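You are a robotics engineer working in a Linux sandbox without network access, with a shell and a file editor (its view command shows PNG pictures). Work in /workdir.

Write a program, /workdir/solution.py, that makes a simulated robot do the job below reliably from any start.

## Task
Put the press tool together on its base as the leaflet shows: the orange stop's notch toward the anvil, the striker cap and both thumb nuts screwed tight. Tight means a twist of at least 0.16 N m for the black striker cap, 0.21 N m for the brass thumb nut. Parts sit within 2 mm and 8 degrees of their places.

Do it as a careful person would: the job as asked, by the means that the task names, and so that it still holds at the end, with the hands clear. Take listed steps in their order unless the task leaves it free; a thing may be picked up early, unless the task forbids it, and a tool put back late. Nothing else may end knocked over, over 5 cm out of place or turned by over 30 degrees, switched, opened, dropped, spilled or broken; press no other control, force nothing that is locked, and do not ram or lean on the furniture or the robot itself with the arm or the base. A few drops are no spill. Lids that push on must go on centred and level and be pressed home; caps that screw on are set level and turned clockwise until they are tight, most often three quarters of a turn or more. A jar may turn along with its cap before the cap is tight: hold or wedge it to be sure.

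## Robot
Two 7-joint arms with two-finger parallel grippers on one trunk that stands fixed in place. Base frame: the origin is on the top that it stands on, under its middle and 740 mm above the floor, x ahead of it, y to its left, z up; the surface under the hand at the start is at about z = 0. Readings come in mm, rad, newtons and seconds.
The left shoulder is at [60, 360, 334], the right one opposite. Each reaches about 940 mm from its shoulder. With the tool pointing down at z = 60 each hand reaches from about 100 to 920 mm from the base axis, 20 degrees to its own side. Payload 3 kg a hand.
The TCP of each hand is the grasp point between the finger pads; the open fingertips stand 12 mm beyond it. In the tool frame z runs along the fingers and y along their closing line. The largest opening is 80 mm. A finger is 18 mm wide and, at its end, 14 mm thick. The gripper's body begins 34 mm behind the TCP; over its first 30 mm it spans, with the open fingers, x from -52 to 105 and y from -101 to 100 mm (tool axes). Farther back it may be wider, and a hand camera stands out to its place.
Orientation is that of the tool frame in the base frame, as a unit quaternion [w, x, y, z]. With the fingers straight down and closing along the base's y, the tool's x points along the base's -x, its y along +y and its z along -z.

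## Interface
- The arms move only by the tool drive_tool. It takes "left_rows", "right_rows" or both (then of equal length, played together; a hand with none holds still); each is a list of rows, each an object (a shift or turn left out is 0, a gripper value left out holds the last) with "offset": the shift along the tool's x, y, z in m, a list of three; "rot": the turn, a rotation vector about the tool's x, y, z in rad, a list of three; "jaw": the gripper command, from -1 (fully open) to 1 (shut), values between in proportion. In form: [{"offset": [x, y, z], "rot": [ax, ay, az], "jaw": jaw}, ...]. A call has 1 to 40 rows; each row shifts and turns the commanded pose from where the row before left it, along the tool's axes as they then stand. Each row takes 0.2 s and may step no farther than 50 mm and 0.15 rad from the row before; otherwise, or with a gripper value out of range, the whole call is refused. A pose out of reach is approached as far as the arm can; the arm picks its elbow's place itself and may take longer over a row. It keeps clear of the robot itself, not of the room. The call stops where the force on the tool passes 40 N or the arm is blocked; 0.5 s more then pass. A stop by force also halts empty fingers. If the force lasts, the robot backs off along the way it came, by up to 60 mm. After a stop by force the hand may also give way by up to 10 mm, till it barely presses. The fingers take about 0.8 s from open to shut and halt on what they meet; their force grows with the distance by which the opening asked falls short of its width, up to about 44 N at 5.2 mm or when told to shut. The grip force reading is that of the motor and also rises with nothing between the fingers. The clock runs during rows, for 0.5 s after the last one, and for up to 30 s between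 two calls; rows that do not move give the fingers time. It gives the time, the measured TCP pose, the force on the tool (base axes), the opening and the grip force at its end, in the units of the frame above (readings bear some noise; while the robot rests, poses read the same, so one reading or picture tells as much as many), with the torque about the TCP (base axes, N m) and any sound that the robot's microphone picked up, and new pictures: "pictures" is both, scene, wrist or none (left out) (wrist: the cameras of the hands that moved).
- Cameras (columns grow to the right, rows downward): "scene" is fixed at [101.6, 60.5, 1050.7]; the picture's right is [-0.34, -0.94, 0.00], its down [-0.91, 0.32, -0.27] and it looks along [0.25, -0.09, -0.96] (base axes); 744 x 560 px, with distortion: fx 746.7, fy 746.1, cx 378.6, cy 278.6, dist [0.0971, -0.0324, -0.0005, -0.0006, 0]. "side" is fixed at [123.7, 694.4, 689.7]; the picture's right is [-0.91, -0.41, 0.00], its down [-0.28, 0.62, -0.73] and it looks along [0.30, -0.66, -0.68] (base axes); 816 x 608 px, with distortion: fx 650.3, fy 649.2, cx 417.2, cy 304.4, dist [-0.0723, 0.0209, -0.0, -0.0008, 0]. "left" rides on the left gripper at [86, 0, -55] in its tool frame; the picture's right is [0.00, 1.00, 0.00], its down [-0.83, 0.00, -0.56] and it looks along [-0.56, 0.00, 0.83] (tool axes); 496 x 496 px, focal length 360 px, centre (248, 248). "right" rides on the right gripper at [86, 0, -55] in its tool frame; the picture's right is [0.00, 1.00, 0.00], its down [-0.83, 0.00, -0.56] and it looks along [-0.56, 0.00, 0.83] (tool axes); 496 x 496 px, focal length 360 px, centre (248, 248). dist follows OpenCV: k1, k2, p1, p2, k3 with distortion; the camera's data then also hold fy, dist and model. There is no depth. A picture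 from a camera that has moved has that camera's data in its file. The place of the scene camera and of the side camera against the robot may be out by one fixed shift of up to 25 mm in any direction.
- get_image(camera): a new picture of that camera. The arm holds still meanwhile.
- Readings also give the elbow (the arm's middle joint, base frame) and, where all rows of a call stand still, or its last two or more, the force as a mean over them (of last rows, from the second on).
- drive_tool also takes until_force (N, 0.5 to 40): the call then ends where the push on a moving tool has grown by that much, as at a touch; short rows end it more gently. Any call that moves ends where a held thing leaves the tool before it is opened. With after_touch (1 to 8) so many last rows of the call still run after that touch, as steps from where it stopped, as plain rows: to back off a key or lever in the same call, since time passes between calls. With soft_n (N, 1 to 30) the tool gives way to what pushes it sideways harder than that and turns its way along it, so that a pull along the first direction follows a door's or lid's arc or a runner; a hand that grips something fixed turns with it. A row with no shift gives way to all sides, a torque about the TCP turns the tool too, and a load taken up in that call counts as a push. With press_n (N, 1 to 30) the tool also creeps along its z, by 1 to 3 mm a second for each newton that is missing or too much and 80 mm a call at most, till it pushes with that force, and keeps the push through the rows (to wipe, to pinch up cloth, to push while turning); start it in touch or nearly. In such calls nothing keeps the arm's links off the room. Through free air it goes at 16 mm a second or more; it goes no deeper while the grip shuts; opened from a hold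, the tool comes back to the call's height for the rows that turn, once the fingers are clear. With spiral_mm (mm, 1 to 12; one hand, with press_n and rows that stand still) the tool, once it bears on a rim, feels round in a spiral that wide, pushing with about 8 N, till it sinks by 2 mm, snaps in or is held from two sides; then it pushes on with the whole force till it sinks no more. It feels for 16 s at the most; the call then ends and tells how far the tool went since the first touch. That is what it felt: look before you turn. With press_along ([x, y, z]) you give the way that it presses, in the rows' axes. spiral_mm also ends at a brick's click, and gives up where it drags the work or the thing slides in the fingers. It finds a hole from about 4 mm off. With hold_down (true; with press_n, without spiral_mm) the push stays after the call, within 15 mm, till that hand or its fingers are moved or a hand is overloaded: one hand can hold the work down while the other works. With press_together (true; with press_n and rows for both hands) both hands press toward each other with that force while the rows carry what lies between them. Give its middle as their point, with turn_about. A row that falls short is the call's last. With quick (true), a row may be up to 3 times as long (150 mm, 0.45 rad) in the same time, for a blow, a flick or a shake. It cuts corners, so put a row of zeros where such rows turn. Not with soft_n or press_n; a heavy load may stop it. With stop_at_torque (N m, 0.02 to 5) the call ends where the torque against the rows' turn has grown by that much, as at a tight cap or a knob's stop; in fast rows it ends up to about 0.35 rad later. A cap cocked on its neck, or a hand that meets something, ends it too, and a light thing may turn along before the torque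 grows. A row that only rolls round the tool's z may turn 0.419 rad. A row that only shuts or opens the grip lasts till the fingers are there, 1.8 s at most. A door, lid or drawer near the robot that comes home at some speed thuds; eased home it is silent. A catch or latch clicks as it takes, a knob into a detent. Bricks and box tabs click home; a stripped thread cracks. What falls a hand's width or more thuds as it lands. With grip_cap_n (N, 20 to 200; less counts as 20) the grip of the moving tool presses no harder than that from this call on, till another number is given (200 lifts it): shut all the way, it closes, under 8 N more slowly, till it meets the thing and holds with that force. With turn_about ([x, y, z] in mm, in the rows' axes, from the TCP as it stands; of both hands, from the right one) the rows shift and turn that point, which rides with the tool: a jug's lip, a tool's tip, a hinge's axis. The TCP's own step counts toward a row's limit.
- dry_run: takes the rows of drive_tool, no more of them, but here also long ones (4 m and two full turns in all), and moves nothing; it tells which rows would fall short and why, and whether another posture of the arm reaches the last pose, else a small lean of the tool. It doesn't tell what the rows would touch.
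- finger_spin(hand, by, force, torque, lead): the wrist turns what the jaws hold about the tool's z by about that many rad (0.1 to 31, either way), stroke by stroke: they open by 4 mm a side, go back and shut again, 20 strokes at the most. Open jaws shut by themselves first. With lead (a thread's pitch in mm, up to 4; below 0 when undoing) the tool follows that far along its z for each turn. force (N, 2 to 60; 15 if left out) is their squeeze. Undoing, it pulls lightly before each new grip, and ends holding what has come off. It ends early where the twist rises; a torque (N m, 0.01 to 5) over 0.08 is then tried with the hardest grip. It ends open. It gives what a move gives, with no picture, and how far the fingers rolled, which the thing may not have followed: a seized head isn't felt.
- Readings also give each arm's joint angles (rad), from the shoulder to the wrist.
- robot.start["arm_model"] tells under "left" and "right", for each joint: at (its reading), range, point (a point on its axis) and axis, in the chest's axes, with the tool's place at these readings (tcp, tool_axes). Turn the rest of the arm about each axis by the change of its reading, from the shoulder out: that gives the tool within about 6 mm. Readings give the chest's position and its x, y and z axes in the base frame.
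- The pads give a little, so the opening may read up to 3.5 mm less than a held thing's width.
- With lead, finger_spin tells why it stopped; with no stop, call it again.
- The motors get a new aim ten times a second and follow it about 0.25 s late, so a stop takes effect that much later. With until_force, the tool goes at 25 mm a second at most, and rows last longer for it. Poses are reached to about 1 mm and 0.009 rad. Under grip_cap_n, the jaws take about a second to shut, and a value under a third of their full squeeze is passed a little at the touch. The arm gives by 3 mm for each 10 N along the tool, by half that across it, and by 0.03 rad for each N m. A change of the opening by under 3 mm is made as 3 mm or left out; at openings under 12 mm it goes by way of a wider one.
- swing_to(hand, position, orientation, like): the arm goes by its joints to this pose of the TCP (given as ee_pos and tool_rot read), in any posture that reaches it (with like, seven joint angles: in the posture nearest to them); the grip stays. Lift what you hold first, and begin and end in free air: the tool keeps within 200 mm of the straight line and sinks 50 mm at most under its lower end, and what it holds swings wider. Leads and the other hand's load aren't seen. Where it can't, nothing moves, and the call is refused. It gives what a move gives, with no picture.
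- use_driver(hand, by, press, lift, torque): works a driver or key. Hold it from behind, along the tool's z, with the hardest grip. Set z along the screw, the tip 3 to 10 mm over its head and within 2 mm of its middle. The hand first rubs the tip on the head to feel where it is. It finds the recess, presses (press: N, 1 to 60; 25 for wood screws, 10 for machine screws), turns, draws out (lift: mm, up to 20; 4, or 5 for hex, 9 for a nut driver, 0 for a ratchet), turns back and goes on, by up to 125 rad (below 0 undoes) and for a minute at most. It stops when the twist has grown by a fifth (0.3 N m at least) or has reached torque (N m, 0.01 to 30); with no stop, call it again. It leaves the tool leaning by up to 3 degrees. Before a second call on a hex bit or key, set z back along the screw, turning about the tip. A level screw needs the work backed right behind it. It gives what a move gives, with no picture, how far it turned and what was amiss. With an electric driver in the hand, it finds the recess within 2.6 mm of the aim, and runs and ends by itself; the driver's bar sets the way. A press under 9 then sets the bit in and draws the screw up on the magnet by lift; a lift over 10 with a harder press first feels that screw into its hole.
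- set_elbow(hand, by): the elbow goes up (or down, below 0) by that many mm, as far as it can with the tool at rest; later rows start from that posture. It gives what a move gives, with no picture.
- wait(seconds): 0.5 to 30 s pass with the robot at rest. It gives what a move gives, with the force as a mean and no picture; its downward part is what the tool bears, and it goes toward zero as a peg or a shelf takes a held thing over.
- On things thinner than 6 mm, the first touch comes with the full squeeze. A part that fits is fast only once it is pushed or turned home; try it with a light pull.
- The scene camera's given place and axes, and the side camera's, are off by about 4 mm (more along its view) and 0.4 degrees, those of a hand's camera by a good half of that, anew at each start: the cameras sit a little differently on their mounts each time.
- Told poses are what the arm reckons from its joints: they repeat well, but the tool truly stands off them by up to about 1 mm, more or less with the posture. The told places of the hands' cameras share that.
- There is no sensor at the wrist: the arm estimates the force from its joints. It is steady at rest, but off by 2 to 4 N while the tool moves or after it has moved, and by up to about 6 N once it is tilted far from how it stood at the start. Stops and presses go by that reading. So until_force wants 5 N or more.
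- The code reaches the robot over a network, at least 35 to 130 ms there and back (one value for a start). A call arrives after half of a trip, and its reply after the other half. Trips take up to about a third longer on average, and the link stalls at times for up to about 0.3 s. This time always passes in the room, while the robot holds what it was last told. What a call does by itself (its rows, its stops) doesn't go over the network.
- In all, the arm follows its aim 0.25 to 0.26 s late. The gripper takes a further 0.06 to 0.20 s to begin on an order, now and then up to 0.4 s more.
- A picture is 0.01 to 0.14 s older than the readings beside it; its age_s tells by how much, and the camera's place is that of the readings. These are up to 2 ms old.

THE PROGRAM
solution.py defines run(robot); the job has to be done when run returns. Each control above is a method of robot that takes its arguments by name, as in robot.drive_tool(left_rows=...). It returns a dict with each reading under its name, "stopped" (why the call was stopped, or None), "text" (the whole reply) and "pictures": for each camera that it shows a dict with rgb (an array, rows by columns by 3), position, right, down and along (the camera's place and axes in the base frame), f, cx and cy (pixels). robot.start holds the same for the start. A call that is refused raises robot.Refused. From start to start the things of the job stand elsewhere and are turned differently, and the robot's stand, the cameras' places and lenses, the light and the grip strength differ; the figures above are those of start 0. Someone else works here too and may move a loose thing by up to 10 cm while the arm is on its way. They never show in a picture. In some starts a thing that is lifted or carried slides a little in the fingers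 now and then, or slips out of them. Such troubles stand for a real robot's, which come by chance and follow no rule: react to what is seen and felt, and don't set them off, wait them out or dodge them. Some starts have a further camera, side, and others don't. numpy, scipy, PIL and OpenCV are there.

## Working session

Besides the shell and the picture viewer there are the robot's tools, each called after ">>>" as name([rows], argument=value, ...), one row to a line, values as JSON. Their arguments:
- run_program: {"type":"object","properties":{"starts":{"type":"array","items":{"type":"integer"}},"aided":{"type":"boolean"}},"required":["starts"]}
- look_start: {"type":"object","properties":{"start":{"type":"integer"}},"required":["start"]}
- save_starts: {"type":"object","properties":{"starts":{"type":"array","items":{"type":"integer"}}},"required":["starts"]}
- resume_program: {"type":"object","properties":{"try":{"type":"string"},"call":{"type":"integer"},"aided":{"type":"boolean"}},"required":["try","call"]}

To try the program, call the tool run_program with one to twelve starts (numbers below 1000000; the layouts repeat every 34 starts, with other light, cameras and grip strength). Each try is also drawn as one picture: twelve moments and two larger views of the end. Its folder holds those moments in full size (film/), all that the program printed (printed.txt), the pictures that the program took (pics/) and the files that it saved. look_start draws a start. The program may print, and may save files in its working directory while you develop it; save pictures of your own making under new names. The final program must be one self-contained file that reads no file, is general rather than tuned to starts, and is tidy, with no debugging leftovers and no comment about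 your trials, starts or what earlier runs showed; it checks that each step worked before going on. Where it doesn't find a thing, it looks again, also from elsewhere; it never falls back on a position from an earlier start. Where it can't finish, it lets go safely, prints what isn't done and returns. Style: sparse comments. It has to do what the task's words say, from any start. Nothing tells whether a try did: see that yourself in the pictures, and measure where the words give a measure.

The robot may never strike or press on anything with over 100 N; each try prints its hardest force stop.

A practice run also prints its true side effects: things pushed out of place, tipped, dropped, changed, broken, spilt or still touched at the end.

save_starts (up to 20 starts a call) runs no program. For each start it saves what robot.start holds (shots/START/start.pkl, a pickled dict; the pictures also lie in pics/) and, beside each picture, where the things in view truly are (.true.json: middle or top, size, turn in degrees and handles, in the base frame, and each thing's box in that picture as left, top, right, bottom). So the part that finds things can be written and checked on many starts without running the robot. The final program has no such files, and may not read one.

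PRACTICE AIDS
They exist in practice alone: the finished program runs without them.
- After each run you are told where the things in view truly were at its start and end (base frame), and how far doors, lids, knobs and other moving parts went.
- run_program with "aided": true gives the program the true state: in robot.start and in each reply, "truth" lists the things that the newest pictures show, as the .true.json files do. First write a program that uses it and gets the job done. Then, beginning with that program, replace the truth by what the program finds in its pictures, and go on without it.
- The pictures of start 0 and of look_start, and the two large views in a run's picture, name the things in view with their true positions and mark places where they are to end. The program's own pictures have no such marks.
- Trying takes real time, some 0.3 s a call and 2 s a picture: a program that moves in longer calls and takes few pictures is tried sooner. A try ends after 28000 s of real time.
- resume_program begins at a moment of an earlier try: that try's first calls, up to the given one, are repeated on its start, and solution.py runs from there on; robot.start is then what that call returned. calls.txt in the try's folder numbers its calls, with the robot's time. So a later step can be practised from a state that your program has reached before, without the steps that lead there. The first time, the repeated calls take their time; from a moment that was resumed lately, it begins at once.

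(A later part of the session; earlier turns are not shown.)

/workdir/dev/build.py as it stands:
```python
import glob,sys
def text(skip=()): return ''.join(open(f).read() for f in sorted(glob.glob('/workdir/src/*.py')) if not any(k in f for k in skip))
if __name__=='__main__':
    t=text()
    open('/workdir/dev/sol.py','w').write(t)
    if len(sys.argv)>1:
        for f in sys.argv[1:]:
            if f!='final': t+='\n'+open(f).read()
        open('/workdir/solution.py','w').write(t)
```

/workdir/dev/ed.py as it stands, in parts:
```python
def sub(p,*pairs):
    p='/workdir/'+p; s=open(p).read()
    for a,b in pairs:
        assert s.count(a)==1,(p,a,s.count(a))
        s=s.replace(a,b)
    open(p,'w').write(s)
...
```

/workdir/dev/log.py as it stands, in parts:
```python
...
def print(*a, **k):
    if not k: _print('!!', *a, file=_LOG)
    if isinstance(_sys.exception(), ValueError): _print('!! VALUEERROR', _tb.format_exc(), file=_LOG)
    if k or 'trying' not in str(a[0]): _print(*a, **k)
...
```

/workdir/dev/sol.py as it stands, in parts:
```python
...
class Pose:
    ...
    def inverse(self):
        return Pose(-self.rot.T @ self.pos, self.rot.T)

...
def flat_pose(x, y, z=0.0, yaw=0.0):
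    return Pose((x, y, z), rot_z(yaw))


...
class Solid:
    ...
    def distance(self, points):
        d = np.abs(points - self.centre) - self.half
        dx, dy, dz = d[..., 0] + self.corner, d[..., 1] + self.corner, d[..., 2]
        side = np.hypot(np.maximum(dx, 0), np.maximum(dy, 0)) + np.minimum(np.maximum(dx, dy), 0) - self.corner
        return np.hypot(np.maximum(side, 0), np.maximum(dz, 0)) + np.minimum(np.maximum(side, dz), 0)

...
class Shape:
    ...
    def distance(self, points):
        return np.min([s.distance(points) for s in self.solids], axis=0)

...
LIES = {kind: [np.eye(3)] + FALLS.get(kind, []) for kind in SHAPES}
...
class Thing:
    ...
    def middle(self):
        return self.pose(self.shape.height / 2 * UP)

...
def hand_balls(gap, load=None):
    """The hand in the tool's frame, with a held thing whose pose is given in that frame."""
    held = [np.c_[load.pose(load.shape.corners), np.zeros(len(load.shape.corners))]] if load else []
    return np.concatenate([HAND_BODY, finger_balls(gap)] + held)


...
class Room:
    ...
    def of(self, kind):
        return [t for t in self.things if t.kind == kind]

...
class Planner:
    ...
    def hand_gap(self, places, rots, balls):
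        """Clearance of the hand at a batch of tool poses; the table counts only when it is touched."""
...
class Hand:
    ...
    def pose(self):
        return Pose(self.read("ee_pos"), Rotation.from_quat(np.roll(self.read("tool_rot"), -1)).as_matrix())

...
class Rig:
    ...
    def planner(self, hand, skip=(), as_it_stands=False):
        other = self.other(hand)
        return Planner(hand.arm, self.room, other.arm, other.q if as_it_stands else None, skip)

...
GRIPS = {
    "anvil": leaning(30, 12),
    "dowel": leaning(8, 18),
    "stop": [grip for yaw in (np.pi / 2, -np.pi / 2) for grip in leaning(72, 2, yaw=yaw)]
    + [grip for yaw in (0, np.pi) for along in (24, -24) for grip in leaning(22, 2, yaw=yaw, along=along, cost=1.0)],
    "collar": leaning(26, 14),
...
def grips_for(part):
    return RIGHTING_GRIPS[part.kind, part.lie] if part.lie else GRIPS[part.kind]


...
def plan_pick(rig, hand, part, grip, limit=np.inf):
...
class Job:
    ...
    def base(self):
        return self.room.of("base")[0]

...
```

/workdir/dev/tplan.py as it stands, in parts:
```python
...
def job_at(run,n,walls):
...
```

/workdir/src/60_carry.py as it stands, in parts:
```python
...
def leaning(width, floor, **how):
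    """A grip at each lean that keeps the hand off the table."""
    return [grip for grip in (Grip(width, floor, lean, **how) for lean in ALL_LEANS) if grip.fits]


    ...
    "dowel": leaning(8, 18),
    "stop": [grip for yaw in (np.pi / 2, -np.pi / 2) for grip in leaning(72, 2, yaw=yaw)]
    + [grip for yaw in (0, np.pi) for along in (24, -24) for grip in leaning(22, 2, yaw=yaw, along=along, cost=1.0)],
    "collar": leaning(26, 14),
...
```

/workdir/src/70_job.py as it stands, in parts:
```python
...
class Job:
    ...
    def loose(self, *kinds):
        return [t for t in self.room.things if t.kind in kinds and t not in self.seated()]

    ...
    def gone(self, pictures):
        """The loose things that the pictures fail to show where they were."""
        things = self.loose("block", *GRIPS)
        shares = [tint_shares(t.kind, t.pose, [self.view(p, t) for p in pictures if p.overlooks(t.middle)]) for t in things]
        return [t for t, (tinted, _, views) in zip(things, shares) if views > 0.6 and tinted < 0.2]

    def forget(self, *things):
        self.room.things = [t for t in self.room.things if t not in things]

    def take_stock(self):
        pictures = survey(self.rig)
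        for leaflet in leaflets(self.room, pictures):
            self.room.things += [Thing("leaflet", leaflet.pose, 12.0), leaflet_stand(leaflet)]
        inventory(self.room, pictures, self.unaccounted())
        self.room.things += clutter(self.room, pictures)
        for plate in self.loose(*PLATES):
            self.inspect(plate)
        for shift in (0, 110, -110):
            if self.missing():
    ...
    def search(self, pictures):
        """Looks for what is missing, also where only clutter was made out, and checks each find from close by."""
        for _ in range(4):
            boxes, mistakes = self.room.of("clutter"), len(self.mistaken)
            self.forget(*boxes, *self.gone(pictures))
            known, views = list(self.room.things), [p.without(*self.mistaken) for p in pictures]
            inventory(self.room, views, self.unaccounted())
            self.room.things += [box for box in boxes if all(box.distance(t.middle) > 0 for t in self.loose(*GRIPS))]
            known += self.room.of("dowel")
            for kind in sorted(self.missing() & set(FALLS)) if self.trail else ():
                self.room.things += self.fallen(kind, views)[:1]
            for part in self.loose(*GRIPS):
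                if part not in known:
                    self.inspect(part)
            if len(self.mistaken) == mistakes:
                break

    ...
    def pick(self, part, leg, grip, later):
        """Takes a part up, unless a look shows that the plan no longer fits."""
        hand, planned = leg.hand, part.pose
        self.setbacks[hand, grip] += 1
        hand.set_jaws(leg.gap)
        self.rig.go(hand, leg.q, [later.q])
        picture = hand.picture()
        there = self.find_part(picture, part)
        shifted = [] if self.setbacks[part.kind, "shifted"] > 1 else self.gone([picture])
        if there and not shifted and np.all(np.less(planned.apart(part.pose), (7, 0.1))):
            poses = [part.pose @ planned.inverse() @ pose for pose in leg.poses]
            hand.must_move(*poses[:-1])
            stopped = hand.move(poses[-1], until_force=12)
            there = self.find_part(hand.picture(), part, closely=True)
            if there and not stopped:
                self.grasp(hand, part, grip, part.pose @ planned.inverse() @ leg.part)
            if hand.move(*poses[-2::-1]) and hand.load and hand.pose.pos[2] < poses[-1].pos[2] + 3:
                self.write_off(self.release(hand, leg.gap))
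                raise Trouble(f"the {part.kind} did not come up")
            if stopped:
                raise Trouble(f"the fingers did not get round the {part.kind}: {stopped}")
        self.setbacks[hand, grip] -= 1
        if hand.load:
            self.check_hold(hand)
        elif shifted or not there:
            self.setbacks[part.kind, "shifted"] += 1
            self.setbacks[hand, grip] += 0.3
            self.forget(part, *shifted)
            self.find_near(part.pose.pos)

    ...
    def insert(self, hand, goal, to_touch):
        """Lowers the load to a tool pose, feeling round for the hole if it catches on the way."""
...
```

```bash
cd /workdir; cat dev/ed.py; python3 - <<'E'
import sys; sys.path.insert(0,'dev')
from ed import sub
sub('src/70_job.py',
('''        """The loose things that the pictures fail to show where they were."""
        things = self.loose("block", *GRIPS)
''','''        """The loose things that the pictures fail to show where they were; dowels are too slim to tell."""
        things = self.loose("block", *GRIPS.keys() - {"dowel"})
'''),
('''        self.room.things = [t for t in self.room.things if t not in things]

''','''        self.room.things = [t for t in self.room.things if t not in things]

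    def lose(self, *things):
        """Forgets things that have to be found anew; the block and the dowels in it go together."""
        for block in self.loose("block"):
            group = [block] + [t for t in self.loose("dowel") if block.distance(t.pose.pos) < -block.doubt - 2]
            if set(group) & set(things):
                self.forget(*group)
        self.forget(*things)

'''),
('''            self.forget(*boxes, *self.gone(pictures))''','''            self.lose(*boxes, *self.gone(pictures))'''),
('''            self.forget(part, *shifted)''','''            self.lose(part, *shifted)'''),
)
E
cat dev/tplan.py; grep -n "" runs/029_start63/log.txt | tail -60 | cut -c1-220
```

```text
def sub(p,*pairs):
    p='/workdir/'+p; s=open(p).read()
    for a,b in pairs:
        assert s.count(a)==1,(p,a,s.count(a))
        s=s.replace(a,b)
    open(p,'w').write(s)
def between(p,a,b,new):
    p='/workdir/'+p; s=open(p).read(); i=s.index(a); j=s.index(b,i) if b else len(s)
    open(p,'w').write(s[:i]+new+s[j:])
import sys,time; sys.path.insert(0,'/workdir/dev')
from tw import *
def job_at(run,n,walls):
    f=glob.glob(f'/workdir/runs/{run}/rec/{n:04d}_*')[0]
    c,p,reading,truth=rec(f); rig=Rig(FakeRobot(reading)); room=rig.room; room.right_wall,room.back_wall=walls
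    for k,p,R in reading['state']['things']:
        if k in SHAPES: room.things.append(Thing(k,Pose(p,R),12 if k=='leaflet' else 1.5))
    room.things+=[leaflet_stand(l) for l in room.of('leaflet')]
    job=Job(rig)
    for seat in job.seats:
        for t in room.of(seat.kind):
            if np.linalg.norm(t.pose.pos-job.base.pose(seat.pose.pos))<5: seat.part=t; seat.tight=True
    return job
if __name__=='__main__':
  for run,n,walls,kind in (('028_start63',720,(-738,745),'cap'),('028_start64',603,(-838,745),'cap')):
    job=job_at(run,n-3 if run.endswith('63') else 600,walls); part=job.loose(kind)[0]
    part.pose=flat_pose(*part.middle[:2],0,np.arctan2(*part.pose.rot[1::-1,2]))@resting('cap',LIES['cap'][2])
    print(part.lie,part.middle,[(g.cost,g.lie) for g in grips_for(part)])
    for g in grips_for(part):
        for h in job.rig.hands:
            leg=plan_pick(job.rig,h,part,g)
            r=job.rest_leg(h,Load(kind,g.tool.inverse(),g),[part]) if leg else None
            print(g.cost,h.name,leg and round(leg.cost,1),r and (round(r.cost,1),Thing(kind,r.part).lie))
1409:  #910 pic left
1410:< find_part -> True <anvil [226.6   1.9  14.7] tilt 90 s0.79 sh0.79 n62 t0.81 c0.08 err [ 1.6 -0.1 -0.3] true tilt 90> 0.1s
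1411:  #911 t2414.8 drive l [237.4  -3.5  17.9] F [-3.6  0.4  2.7] Tz -0.08 gap 51.7 0.0   
1412:  #912 t2415.9 drive l [237.2  -3.7  17.8] F [-3.8  0.2  1.9] Tz -0.08 gap 29.2 34.7   
1413:  #913 t2417.1 drive l [236.6  -3.1  77.8] F [-2.8 -0.2  0.8] Tz -0.18 gap 29.2 35.4   
1414:> put_down left
1415:< direct_pick -> [leg(right 1.1 gap 52) grip(30 1.8 askew 0.0 lie 1) leg(right 2.8 gap 38)] 0.6s
1416:  #914 t2419.8 swing l [ 254.3 -236.8  147.4] F [-2.   2.1  0. ] Tz -0.2 gap 28.9 35.5   
1417:  #915 t2421.1 swing l [ 360.7 -264.2   78.2] F [-3.4  1.8  2.7] Tz -0.13 gap 28.9 34.8   
1418:  #916 t2422.3 drive l [ 360.9 -264.4   42.7] F [-1.1  1.2  1.7] Tz 0.0 gap 29.2 35.2   
1419:  #917 t2424.1 drive l [ 361.  -264.4   17.9] F [-2.   2.5  8.2] Tz -0.03 gap 29.2 34.8 {'until_force': 7}  
1420:  #918 t2425.4 drive l [ 360.9 -264.4   17.8] F [-1.6  1.2  4.9] Tz -0.02 gap 44.2 0.0   
1421:  #919 t2426.6 drive l [ 360.8 -264.    78.1] F [-1.9  1.6  2.1] Tz -0.08 gap 44.2 0.1   
1422:  #920 t2428.0 swing l [ 284.  -219.9  200. ] F [-0.1 -0.3  2. ] Tz 0.01 gap 44.2 0.0   
1423:  #921 pic left
1424:  #922 t2434.5 swing l [ 350.7 -335.2  199.3] F [-3.   0.7  3.4] Tz 0.09 gap 44.2 0.0   
1425:  #923 pic left
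1426:  #924 t2437.9 swing l [ 417.  -220.1  200. ] F [-2.8 -1.   2.6] Tz -0.19 gap 44.2 0.0   
1427:  #925 pic left
1428:< inspect <anvil [ 336.9 -256.8   14.7] lie 1> [<anvil [ 346.4 -262.4   14.7] tilt 90 s0.62 sh0.62 n258 t0.92 c0.00 err [ 0.4 -0.4 -0.3] true tilt 90>] kept 2.9s
1429:< direct_pick -> [leg(right 1.1 gap 52) grip(30 1.8 askew 0.0 lie 1) leg(right 2.8 gap 38)] 0.6s
1430:> pick <anvil [ 336.9 -256.8   14.7] lie 1> leg(right 1.1 gap 52) grip(30 1.8 askew 0.0 lie 1) leg(right 2.8 gap 38)
1431:  #926 t2442.0 drive r [ 528.3 -360.3  625.1] F [0.2 0.1 2.5] Tz -0.21 gap 52.4 0.1   
1432:  #927 t2445.0 swing l [528.  360.  625.9] F [-1.9  0.2  5. ] Tz 0.03 gap 44.2 0.1   
1433:  #928 t2449.9 swing r [ 290.2 -184.1  149.1] F [ 3.1 -4.3 -0.1] Tz -0.24 gap 52.4 0.0   
1434:  #929 t2451.3 swing r [ 372.8 -277.7   75. ] F [ 0.6 -2.7  0.2] Tz -0.14 gap 52.4 0.0   
1435:  #930 pic right
1436:< find_part -> True <anvil [ 345.4 -261.7   14.7] tilt 90 s0.93 sh0.93 n86 t0.90 c0.09 err [-0.6  0.3 -0.3] true tilt 90> 0.1s
1437:  #931 t2452.8 drive r [ 355.8 -267.4   45.4] F [ 4.5 -4.2  0.4] Tz -0.12 gap 52.4 0.2   
1438:  #932 t2454.4 drive r [ 355.7 -267.5   20.2] F [ 2.1 -5.7  1.2] Tz -0.17 gap 52.4 0.1 {'until_force': 12}  
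1439:  #933 pic right
1440:< find_part -> True <anvil [ 343.2 -261.3   14.7] tilt 90 s0.57 sh0.57 n80 t1.00 c0.26 err [-2.8  0.7 -0.3] true tilt 90> 0.1s
1441:  #934 t2455.6 drive r [ 354.7 -266.3   20.2] F [ 2.8 -3.2  0.9] Tz -0.09 gap 52.4 0.0   
1442:  #935 t2456.3 drive r [ 354.6 -265.9   21.1] F [ 1.3 -4.8 -0.7] Tz -0.28 gap 52.4 0.1   
1443:  #936 t2457.5 drive r [ 354.4 -265.9   20.7] F [ 1.1 -5.4 -0.9] Tz -0.34 gap 29.2 34.8   
1444:  #937 t2458.8 drive r [ 371.6 -277.5   75. ] F [ 1.6 -3.2 -0.7] Tz -0.18 gap 29.2 35.1   
1445:READY anvil lie 1
1446:> put_down right
1447:< direct_pick -> [leg(left 0.5 gap 52) grip(30 0.0 askew 0.0 lie 0) leg(left 1.9 gap 38)] 1.6s
1448:  #938 t2462.6 swing r [ 365.7 -283.7   82. ] F [ 1.6 -4.4 -0.8] Tz -0.18 gap 29.2 34.9   
1449:  #939 t2464.4 swing r [ 362.5 -287.2   91.3] F [ 2.2 -4.3 -0.1] Tz -0.3 gap 29.2 34.9   
1450:  #940 t2466.2 swing r [ 362.3 -288.6  103.8] F [ 2.6 -5.3 -3.9] Tz -0.27 gap 29.2 35.5   
1451:  #941 t2468.0 swing r [ 367.8 -290.   119.2] F [ 1.6 -4.6 -2.8] Tz -0.3 gap 29.2 34.9   
1452:  #942 t2469.1 swing r [ 367.6 -290.    66.9] F [ 1.1 -5.1 -0.4] Tz -0.12 gap 29.2 35.2   
1453:  #943 t2470.2 drive r [ 352.7 -264.2   48.4] F [ 1.9 -7.6  0.4] Tz -0.25 gap 29.2 35.7   
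1454:  #944 t2472.2 drive r [ 352.7 -263.4   23.3] F [ 1.6 -3.6  1.6] Tz -0.2 gap 29.2 35.0 {'until_force': 7} the force on the tool changed by as much as was asked; the c 
1455:  #945 t2473.2 drive r [ 352.7 -263.4   23.2] F [ 1.5 -3.6  1.2] Tz -0.2 gap 44.2 0.1   
1456:  #946 t2474.3 drive r [ 368.1 -290.    66.9] F [ 2.  -2.7  0.3] Tz 0.02 gap 44.2 0.1   
1457:  #947 t2478.8 swing r [ 414.4 -369.1  164.6] F [ 0.9 -0.6  1.4] Tz -0.23 gap 44.2 0.0   
1458:  #948 pic right
1459:  #949 t2483.1 swing r [ 527.8 -359.5  625.8] F [-0.6 -1.1  1.2] Tz -0.18 gap 44.2 0.1   
1460:  #950 t2485.5 swing l [ 388.3 -191.6  195.7] F [-2.4  2.4  3.1] Tz -0.07 gap 44.2 0.0   
1461:  #951 pic left
1462:  #952 t2490.0 swing l [ 273.3 -258.3  195.9] F [0.1 0.4 1.9] Tz 0.04 gap 44.2 0.0   
1463:  #953 pic left
1464:< inspect <anvil [ 349.8 -258.7    0. ]> [<anvil [ 349.8 -258.7   11. ] tilt 0 s0.79 sh0.79 n268 t0.93 c0.00 err [-0.2  0.3  0. ] true tilt 0>] kept 5.1s
1465:!! ok anvil
1466:> finish
1467:  #954 t2498.2 swing l [528.9 359.5 625.7] F [-2.2  1.2  2.7] Tz -0.15 gap 44.2 0.1   
1468:cpu 804.008031859
```

```bash
cd /workdir; python3 dev/build.py dev/log.py; ls runs/029_start63/rec | tr '\n' ' ' | cut -c1-1500; grep -n "no hand can take the stop" -B12 runs/029_start63/log.txt | cut -c1-200 | head -60
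```

```text
0004_right.pkl 0007_right.pkl 0009_right.pkl 0012_right.pkl 0014_right.pkl 0016_right.pkl 0018_right.pkl 0021_left.pkl 0023_left.pkl 0026_right.pkl 0028_right.pkl 0030_right.pkl 0032_right.pkl 0035_right.pkl 0038_right.pkl 0084_left.pkl 0086_left.pkl 0090_right.pkl 0094_left.pkl 0096_left.pkl 0098_left.pkl 0101_right.pkl 0104_right.pkl 0109_left.pkl 0112_right.pkl 0114_right.pkl 0116_right.pkl 0118_right.pkl 0120_right.pkl 0122_right.pkl 0125_left.pkl 0129_right.pkl 0132_right.pkl 0134_right.pkl 0137_left.pkl 0140_right.pkl 0142_right.pkl 0144_right.pkl 0146_right.pkl 0148_right.pkl 0150_right.pkl 0153_left.pkl 0155_left.pkl 0158_right.pkl 0160_right.pkl 0162_right.pkl 0164_right.pkl 0167_left.pkl 0171_right.pkl 0173_right.pkl 0175_right.pkl 0177_right.pkl 0179_right.pkl 0181_left.pkl 0184_left.pkl 0186_left.pkl 0189_left.pkl 0194_right.pkl 0197_right.pkl 0222_left.pkl 0224_left.pkl 0226_left.pkl 0229_left.pkl 0234_right.pkl 0237_right.pkl 0247_left.pkl 0250_left.pkl 0265_left.pkl 0268_right.pkl 0270_right.pkl 0274_left.pkl 0277_left.pkl 0294_left.pkl 0296_left.pkl 0298_left.pkl 0300_left.pkl 0303_left.pkl 0305_left.pkl 0307_left.pkl 0310_left.pkl 0313_left.pkl 0327_left.pkl 0330_right.pkl 0333_left.pkl 0338_right.pkl 0341_right.pkl 0355_right.pkl 0358_left.pkl 0361_right.pkl 0364_left.pkl 0367_right.pkl 0369_right.pkl 0371_right.pkl 0373_right.pkl 0375_right.pkl 0377_right.pkl 0380_right.pkl 0382_right.pkl 0384_right.pkl 0386_right.pkl 0388_right.pkl 0390_right.pkl 0392_righ
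606-  #429 t1056.2 swing r [445.  273.7 201.5] F [0.1 0.4 0.9] Tz 0.09 gap 29.6 0.1   
607-  #430 pic right
608-  #431 t1058.9 swing r [367.9 350.  201.2] F [ 0.6 -2.3  2.2] Tz -0.17 gap 29.6 0.1   
609-  #432 pic right
610-< inspect <cap [367.7 273.1  17.1] tilt 128 s0.33 sh0.33 n85 t0.63 c0.14 err [-91.3 175.1   1.1] true tilt 128> [] DROPPED 9.4s
611-< inventory {'cap': 1} missing {'cap': 1} -738.5 745.0 0.4s
612-  #433 t1075.1 swing r [377.9 136.9 222.6] F [ 0.3 -0.6  0.3] Tz -0.13 gap 29.6 0.1   
613-  #434 pic right
614-> search []
615-< GONE [<dowel [146.8  92.1  25.9] tilt 90 s0.69 sh0.69 n64 t1.00 c0.43 err [-205.2  473.1    2.9] true tilt 0>]
616-< inventory {'cap': 1, 'dowel': 1} missing {'cap': 1} -738.5 745.0 1.2s
617-     <dowel [ 354.6 -377.2   23. ] tilt 0 s0.54 sh0.66 n58 t0.61 c0.28 err [2.6 3.8 0. ] true tilt 0>
618:!! no hand can take the stop; trying again
--
649-  #455 t1150.0 swing l [422.8 141.9 200.8] F [-0.3  1.9  4.4] Tz 0.07 gap 45.2 0.1   
650-  #456 pic left
651-  #457 t1152.5 swing l [528.7 360.5 626. ] F [0.9 0.  3.5] Tz -0.05 gap 45.2 0.0   
652-  #458 t1154.7 swing r [422.6   8.8 200.9] F [ 0.9 -1.8  2.4] Tz -0.01 gap 29.6 0.1   
653-  #459 pic right
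654-< inspect <cap [461.3  75.   16. ] tilt 180 s0.34 sh0.34 n109 t0.64 c0.16 err [  2.3 -23.    0. ] true tilt 128> [] DROPPED 3.3s
655-< inventory {'cap': 1} missing {'cap': 1} -738.5 745.0 0.2s
656-  #460 t1162.4 swing r [ 527.9 -360.2  626. ] F [1.6 1.1 1.3] Tz -0.2 gap 29.6 0.1   
657-  #461 t1164.9 swing l [340.6  71.3 276.2] F [-0.1 -0.3  4.3] Tz -0.17 gap 45.2 0.2   
658-  #462 pic left
659-> search []
660-< inventory {'cap': 1} missing {'cap': 1} -738.5 745.0 0.3s
661:!! no hand can take the stop; trying again
--
681-  #475 pic left
682-< inspect <stop [271.2 -48.6   6. ] tilt 0 s0.87 sh0.87 n137 t0.96 c0.13 err [ 0.2 -0.6  0. ] true tilt 0> [<stop [271.2 -48.6   6. ] tilt 0 s0.82 sh0.82 n380 t0.94 c0.09 err [ 0.2 -0.6  0. ] true
683-  #476 t1214.7 swing l [528.3 360.3 626.5] F [-1.2  1.8  4. ] Tz -0.12 gap 45.2 0.0   
684-  #477 t1217.5 swing r [ 340.3 -168.5  275.9] F [ 1.8 -1.2  5. ] Tz -0.1 gap 29.6 0.0   
685-  #478 pic right
686-> search []
687-< inventory {'cap': 1} missing {'cap': 1} -738.5 745.0 0.3s
688-  #479 t1223.7 swing r [ 528.6 -359.4  625.7] F [-0.9 -0.3  1.7] Tz -0.24 gap 29.6 0.0   
689-  #480 t1226.2 swing l [340.4  71.8 275.9] F [-1.   1.1  3.5] Tz 0.01 gap 45.2 0.1   
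690-  #481 pic left
691-> search []
692-< inventory {'cap': 1} missing {'cap': 1} -738.5 745.0 0.2s
693:!! no hand can take the stop; trying again
--
723-  #501 t1290.1 swing l [528.4 360.6 625.8] F [-1.7  2.6  2.1] Tz -0.03 gap 45.2 0.1   
724-  #502 t1293.8 swing r [548.9 271.3 205.9] F [ 1.5 -2.1  1.3] Tz -0.09 gap 29.6 0.1   
725-  #503 t1295.9 swing r [336.2 368.2 202.9] F [ 0.9 -1.1  1.8] Tz 0.01 gap 29.6 0.1   
726-  #504 pic right
727-< inspect <cap [374.2 435.5  18.7] tilt 90 s0.55 sh1.00 n53 t0.61 c0.00 err [-84.8 337.5   2.7] true tilt 128> [] DROPPED 6.1s
728-< inventory {'cap': 1} missing {'cap': 1} -738.5 745.0 0.2s
729-  #505 t1305.9 swing r [489.2 199.2 222.7] F [ 0.6 -0.8  2.3] Tz 0.01 gap 29.6 0.0   
730-  #506 t1308.1 swing r [ 527.8 -360.   625.3] F [0.2 1.2 2.3] Tz -0.09 gap 29.6 0.0   
731-  #507 t1310.7 swing l [341.4  71.4 276.1] F [-1.   0.3  1.8] Tz -0.1 gap 45.2 0.1   
732-  #508 pic left
733-> search []
734-< inventory {'cap': 1} missing {'cap': 1} -738.5 745.0 0.2s
735:!! no hand can take the stop; trying again
--
750-  #516 t1335.1 swing l [233.   18.6 191.1] F [-1.8  0.1  2.2] Tz -0.06 gap 45.2 0.1   
751-  #517 pic left
752-< inspect <stop [271.3 -48.6   6. ] tilt 0 s0.85 sh0.85 n137 t0.96 c0.14 err [ 0.3 -0.6  0. ] true tilt 0> [<stop [271.3 -48.6   6. ] tilt 0 s0.69 sh0.69 n380 t0.89 c0.11 err [ 0.3 -0.6  0. ] true
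753-  #518 t1348.4 swing l [527.9 360.7 626.1] F [-1.8  0.5  2. ] Tz -0.01 gap 45.2 0.0   
```

```bash
cd /workdir; cat > /tmp/t1.py <<'E'
import sys; sys.path.insert(0,'/workdir/dev')
from tplan import *
job=job_at('029_start63',475,(-738,745))
for t in job.room.things: print(t.kind,t.middle.round(),round(np.degrees(t.pose.yaw)),t.lie if t.kind in LIES else '')
for t in list(job.room.of('dowel')):
    if t.lie: job.forget(t)
part=job.loose('stop')[0]
print(job.base.pose.inverse()(part.middle), np.degrees(part.pose.yaw-job.base.pose.yaw))
n=0
for g in grips_for(part):
    for h in job.rig.hands:
        leg=plan_pick(job.rig,h,part,g)
        if leg: print(g.width,g.cost,h.name,round(leg.cost,1)); n+=1
print(n)
E
python3 /tmp/t1.py
```

```text
leaflet [484. -83.   0.] -91 0
base [342. -65.  61.] -125 0
plate [292. 213.  19.] 55 0
stripper [167. 165.  18.] 76 0
block [ 363. -426.   10.] -76 0
rack [220. 149.   7.] 72 0
anvil [ 321. -199.   11.] 0 0
collar [ 264. -343.   13.] 0 0
collar [ 142. -254.   13.] 0 0
spring [ 126. -199.   16.] 0 0
spring [ 503. -482.   16.] 0 0
punch [ 400. -571.   34.] 0 0
nut [ 226. -184.    8.] 120 0
dowel [170. 109.  26.] 78 1
dowel [ 355. -377.   23.] -76 0
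stop [270. -49.   6.] 60 0
fixture [484. -83. 123.] -91 
[ 27.12 -67.93   6.  ] 185.09952210179907
0
```

```bash
cd /workdir; cat >> /tmp/t1.py <<'E'
h=job.rig.hands[1]
pl=job.rig.planner(h,[part])
for g in grips_for(part)[:20]:
    tool=part.pose@g.tool
    balls=hand_balls(80.)
    pts=tool(balls[:,:3])
    d={t.kind:round((t.distance(pts)-balls[:,3]).min(),1) for t in job.room.things if t is not part}
    print(g.width,round(g.cost,1),pl.hand_gap(tool.pos[None],tool.rot[None],balls),{k:v for k,v in d.items() if v<10})
E
python3 /tmp/t1.py | tail -20
```

```text
72 0.0 [-0.25] {'base': np.float64(-0.2)}
72 1.5 [-2.24] {'base': np.float64(-2.2)}
72 1.4 [-2.27] {'base': np.float64(-2.3)}
72 1.9 [-3.66] {'base': np.float64(-3.7)}
72 1.7 [-10.76] {'base': np.float64(-10.8)}
72 2.3 [-0.37] {'base': np.float64(-0.4)}
72 0.0 [-0.25] {'base': np.float64(-0.2)}
72 1.5 [-3.44] {'base': np.float64(-3.4)}
72 1.4 [-1.88] {'base': np.float64(-1.9)}
72 1.9 [-21.1] {'base': np.float64(-21.1)}
72 1.7 [-2.89] {'base': np.float64(-2.9)}
72 2.3 [-28.99] {'base': np.float64(-29.0)}
22 1.0 [-14.83] {'base': np.float64(-14.8)}
22 2.5 [-15.34] {'base': np.float64(-15.3)}
22 2.5 [-14.9] {'base': np.float64(-14.9)}
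22 2.9 [-23.8] {'base': np.float64(-23.8)}
22 2.7 [-15.03] {'base': np.float64(-15.0)}
22 3.3 [-23.15] {'base': np.float64(-23.1)}
22 1.0 [-16.25] {'base': np.float64(-16.2)}
22 2.5 [-15.34] {'base': np.float64(-15.3)}
```

```bash
cd /workdir; python3 - <<'E'
import sys; sys.path.insert(0,'dev')
from ed import sub
sub('src/60_carry.py',
('''    "stop": [grip for yaw in (np.pi / 2, -np.pi / 2) for grip in leaning(72, 2, yaw=yaw)]
''','''    "stop": [grip for yaw in (np.pi / 2, -np.pi / 2) for aside in (0, 5, -5)
             for grip in leaning(72, 2, yaw=yaw, cost=abs(aside), rest=flat_pose(0, aside))]
'''))
E
python3 dev/build.py dev/log.py; python3 /tmp/t1.py | sed -n 19,30p; cat dev/build.py; (OMP_NUM_THREADS=1 timeout 550 python3 dev/blind.py 3 2>&1 | tail -3) & (OMP_NUM_THREADS=1 timeout 550 python3 dev/blind.py 27 2>&1 | tail -3); wait
```

```text
72 5.0 left 1.3
72 5.0 right 1.5
72 6.525 left 1.9
72 6.525 right 1.9
72 6.45 left 3.1
72 6.45 right 3.4
72 6.9 left 2.5
72 6.9 right 2.2
72 7.275 left 3.3
72 7.275 right 2.9
72 5.0 left 1.2
72 5.0 right 1.4
import glob,sys
def text(skip=()): return ''.join(open(f).read() for f in sorted(glob.glob('/workdir/src/*.py')) if not any(k in f for k in skip))
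if __name__=='__main__':
    t=text()
    open('/workdir/dev/sol.py','w').write(t)
    if len(sys.argv)>1:
        for f in sys.argv[1:]:
            if f!='final': t+='\n'+open(f).read()
        open('/workdir/solution.py','w').write(t)
3 23s swings 67 rests 0 picks 14 worst 4.0 refused 0 The press tool is together. | 
27 29s swings 78 rests 0 picks 14 worst 4.7 refused 0 The press tool is together. | 
```

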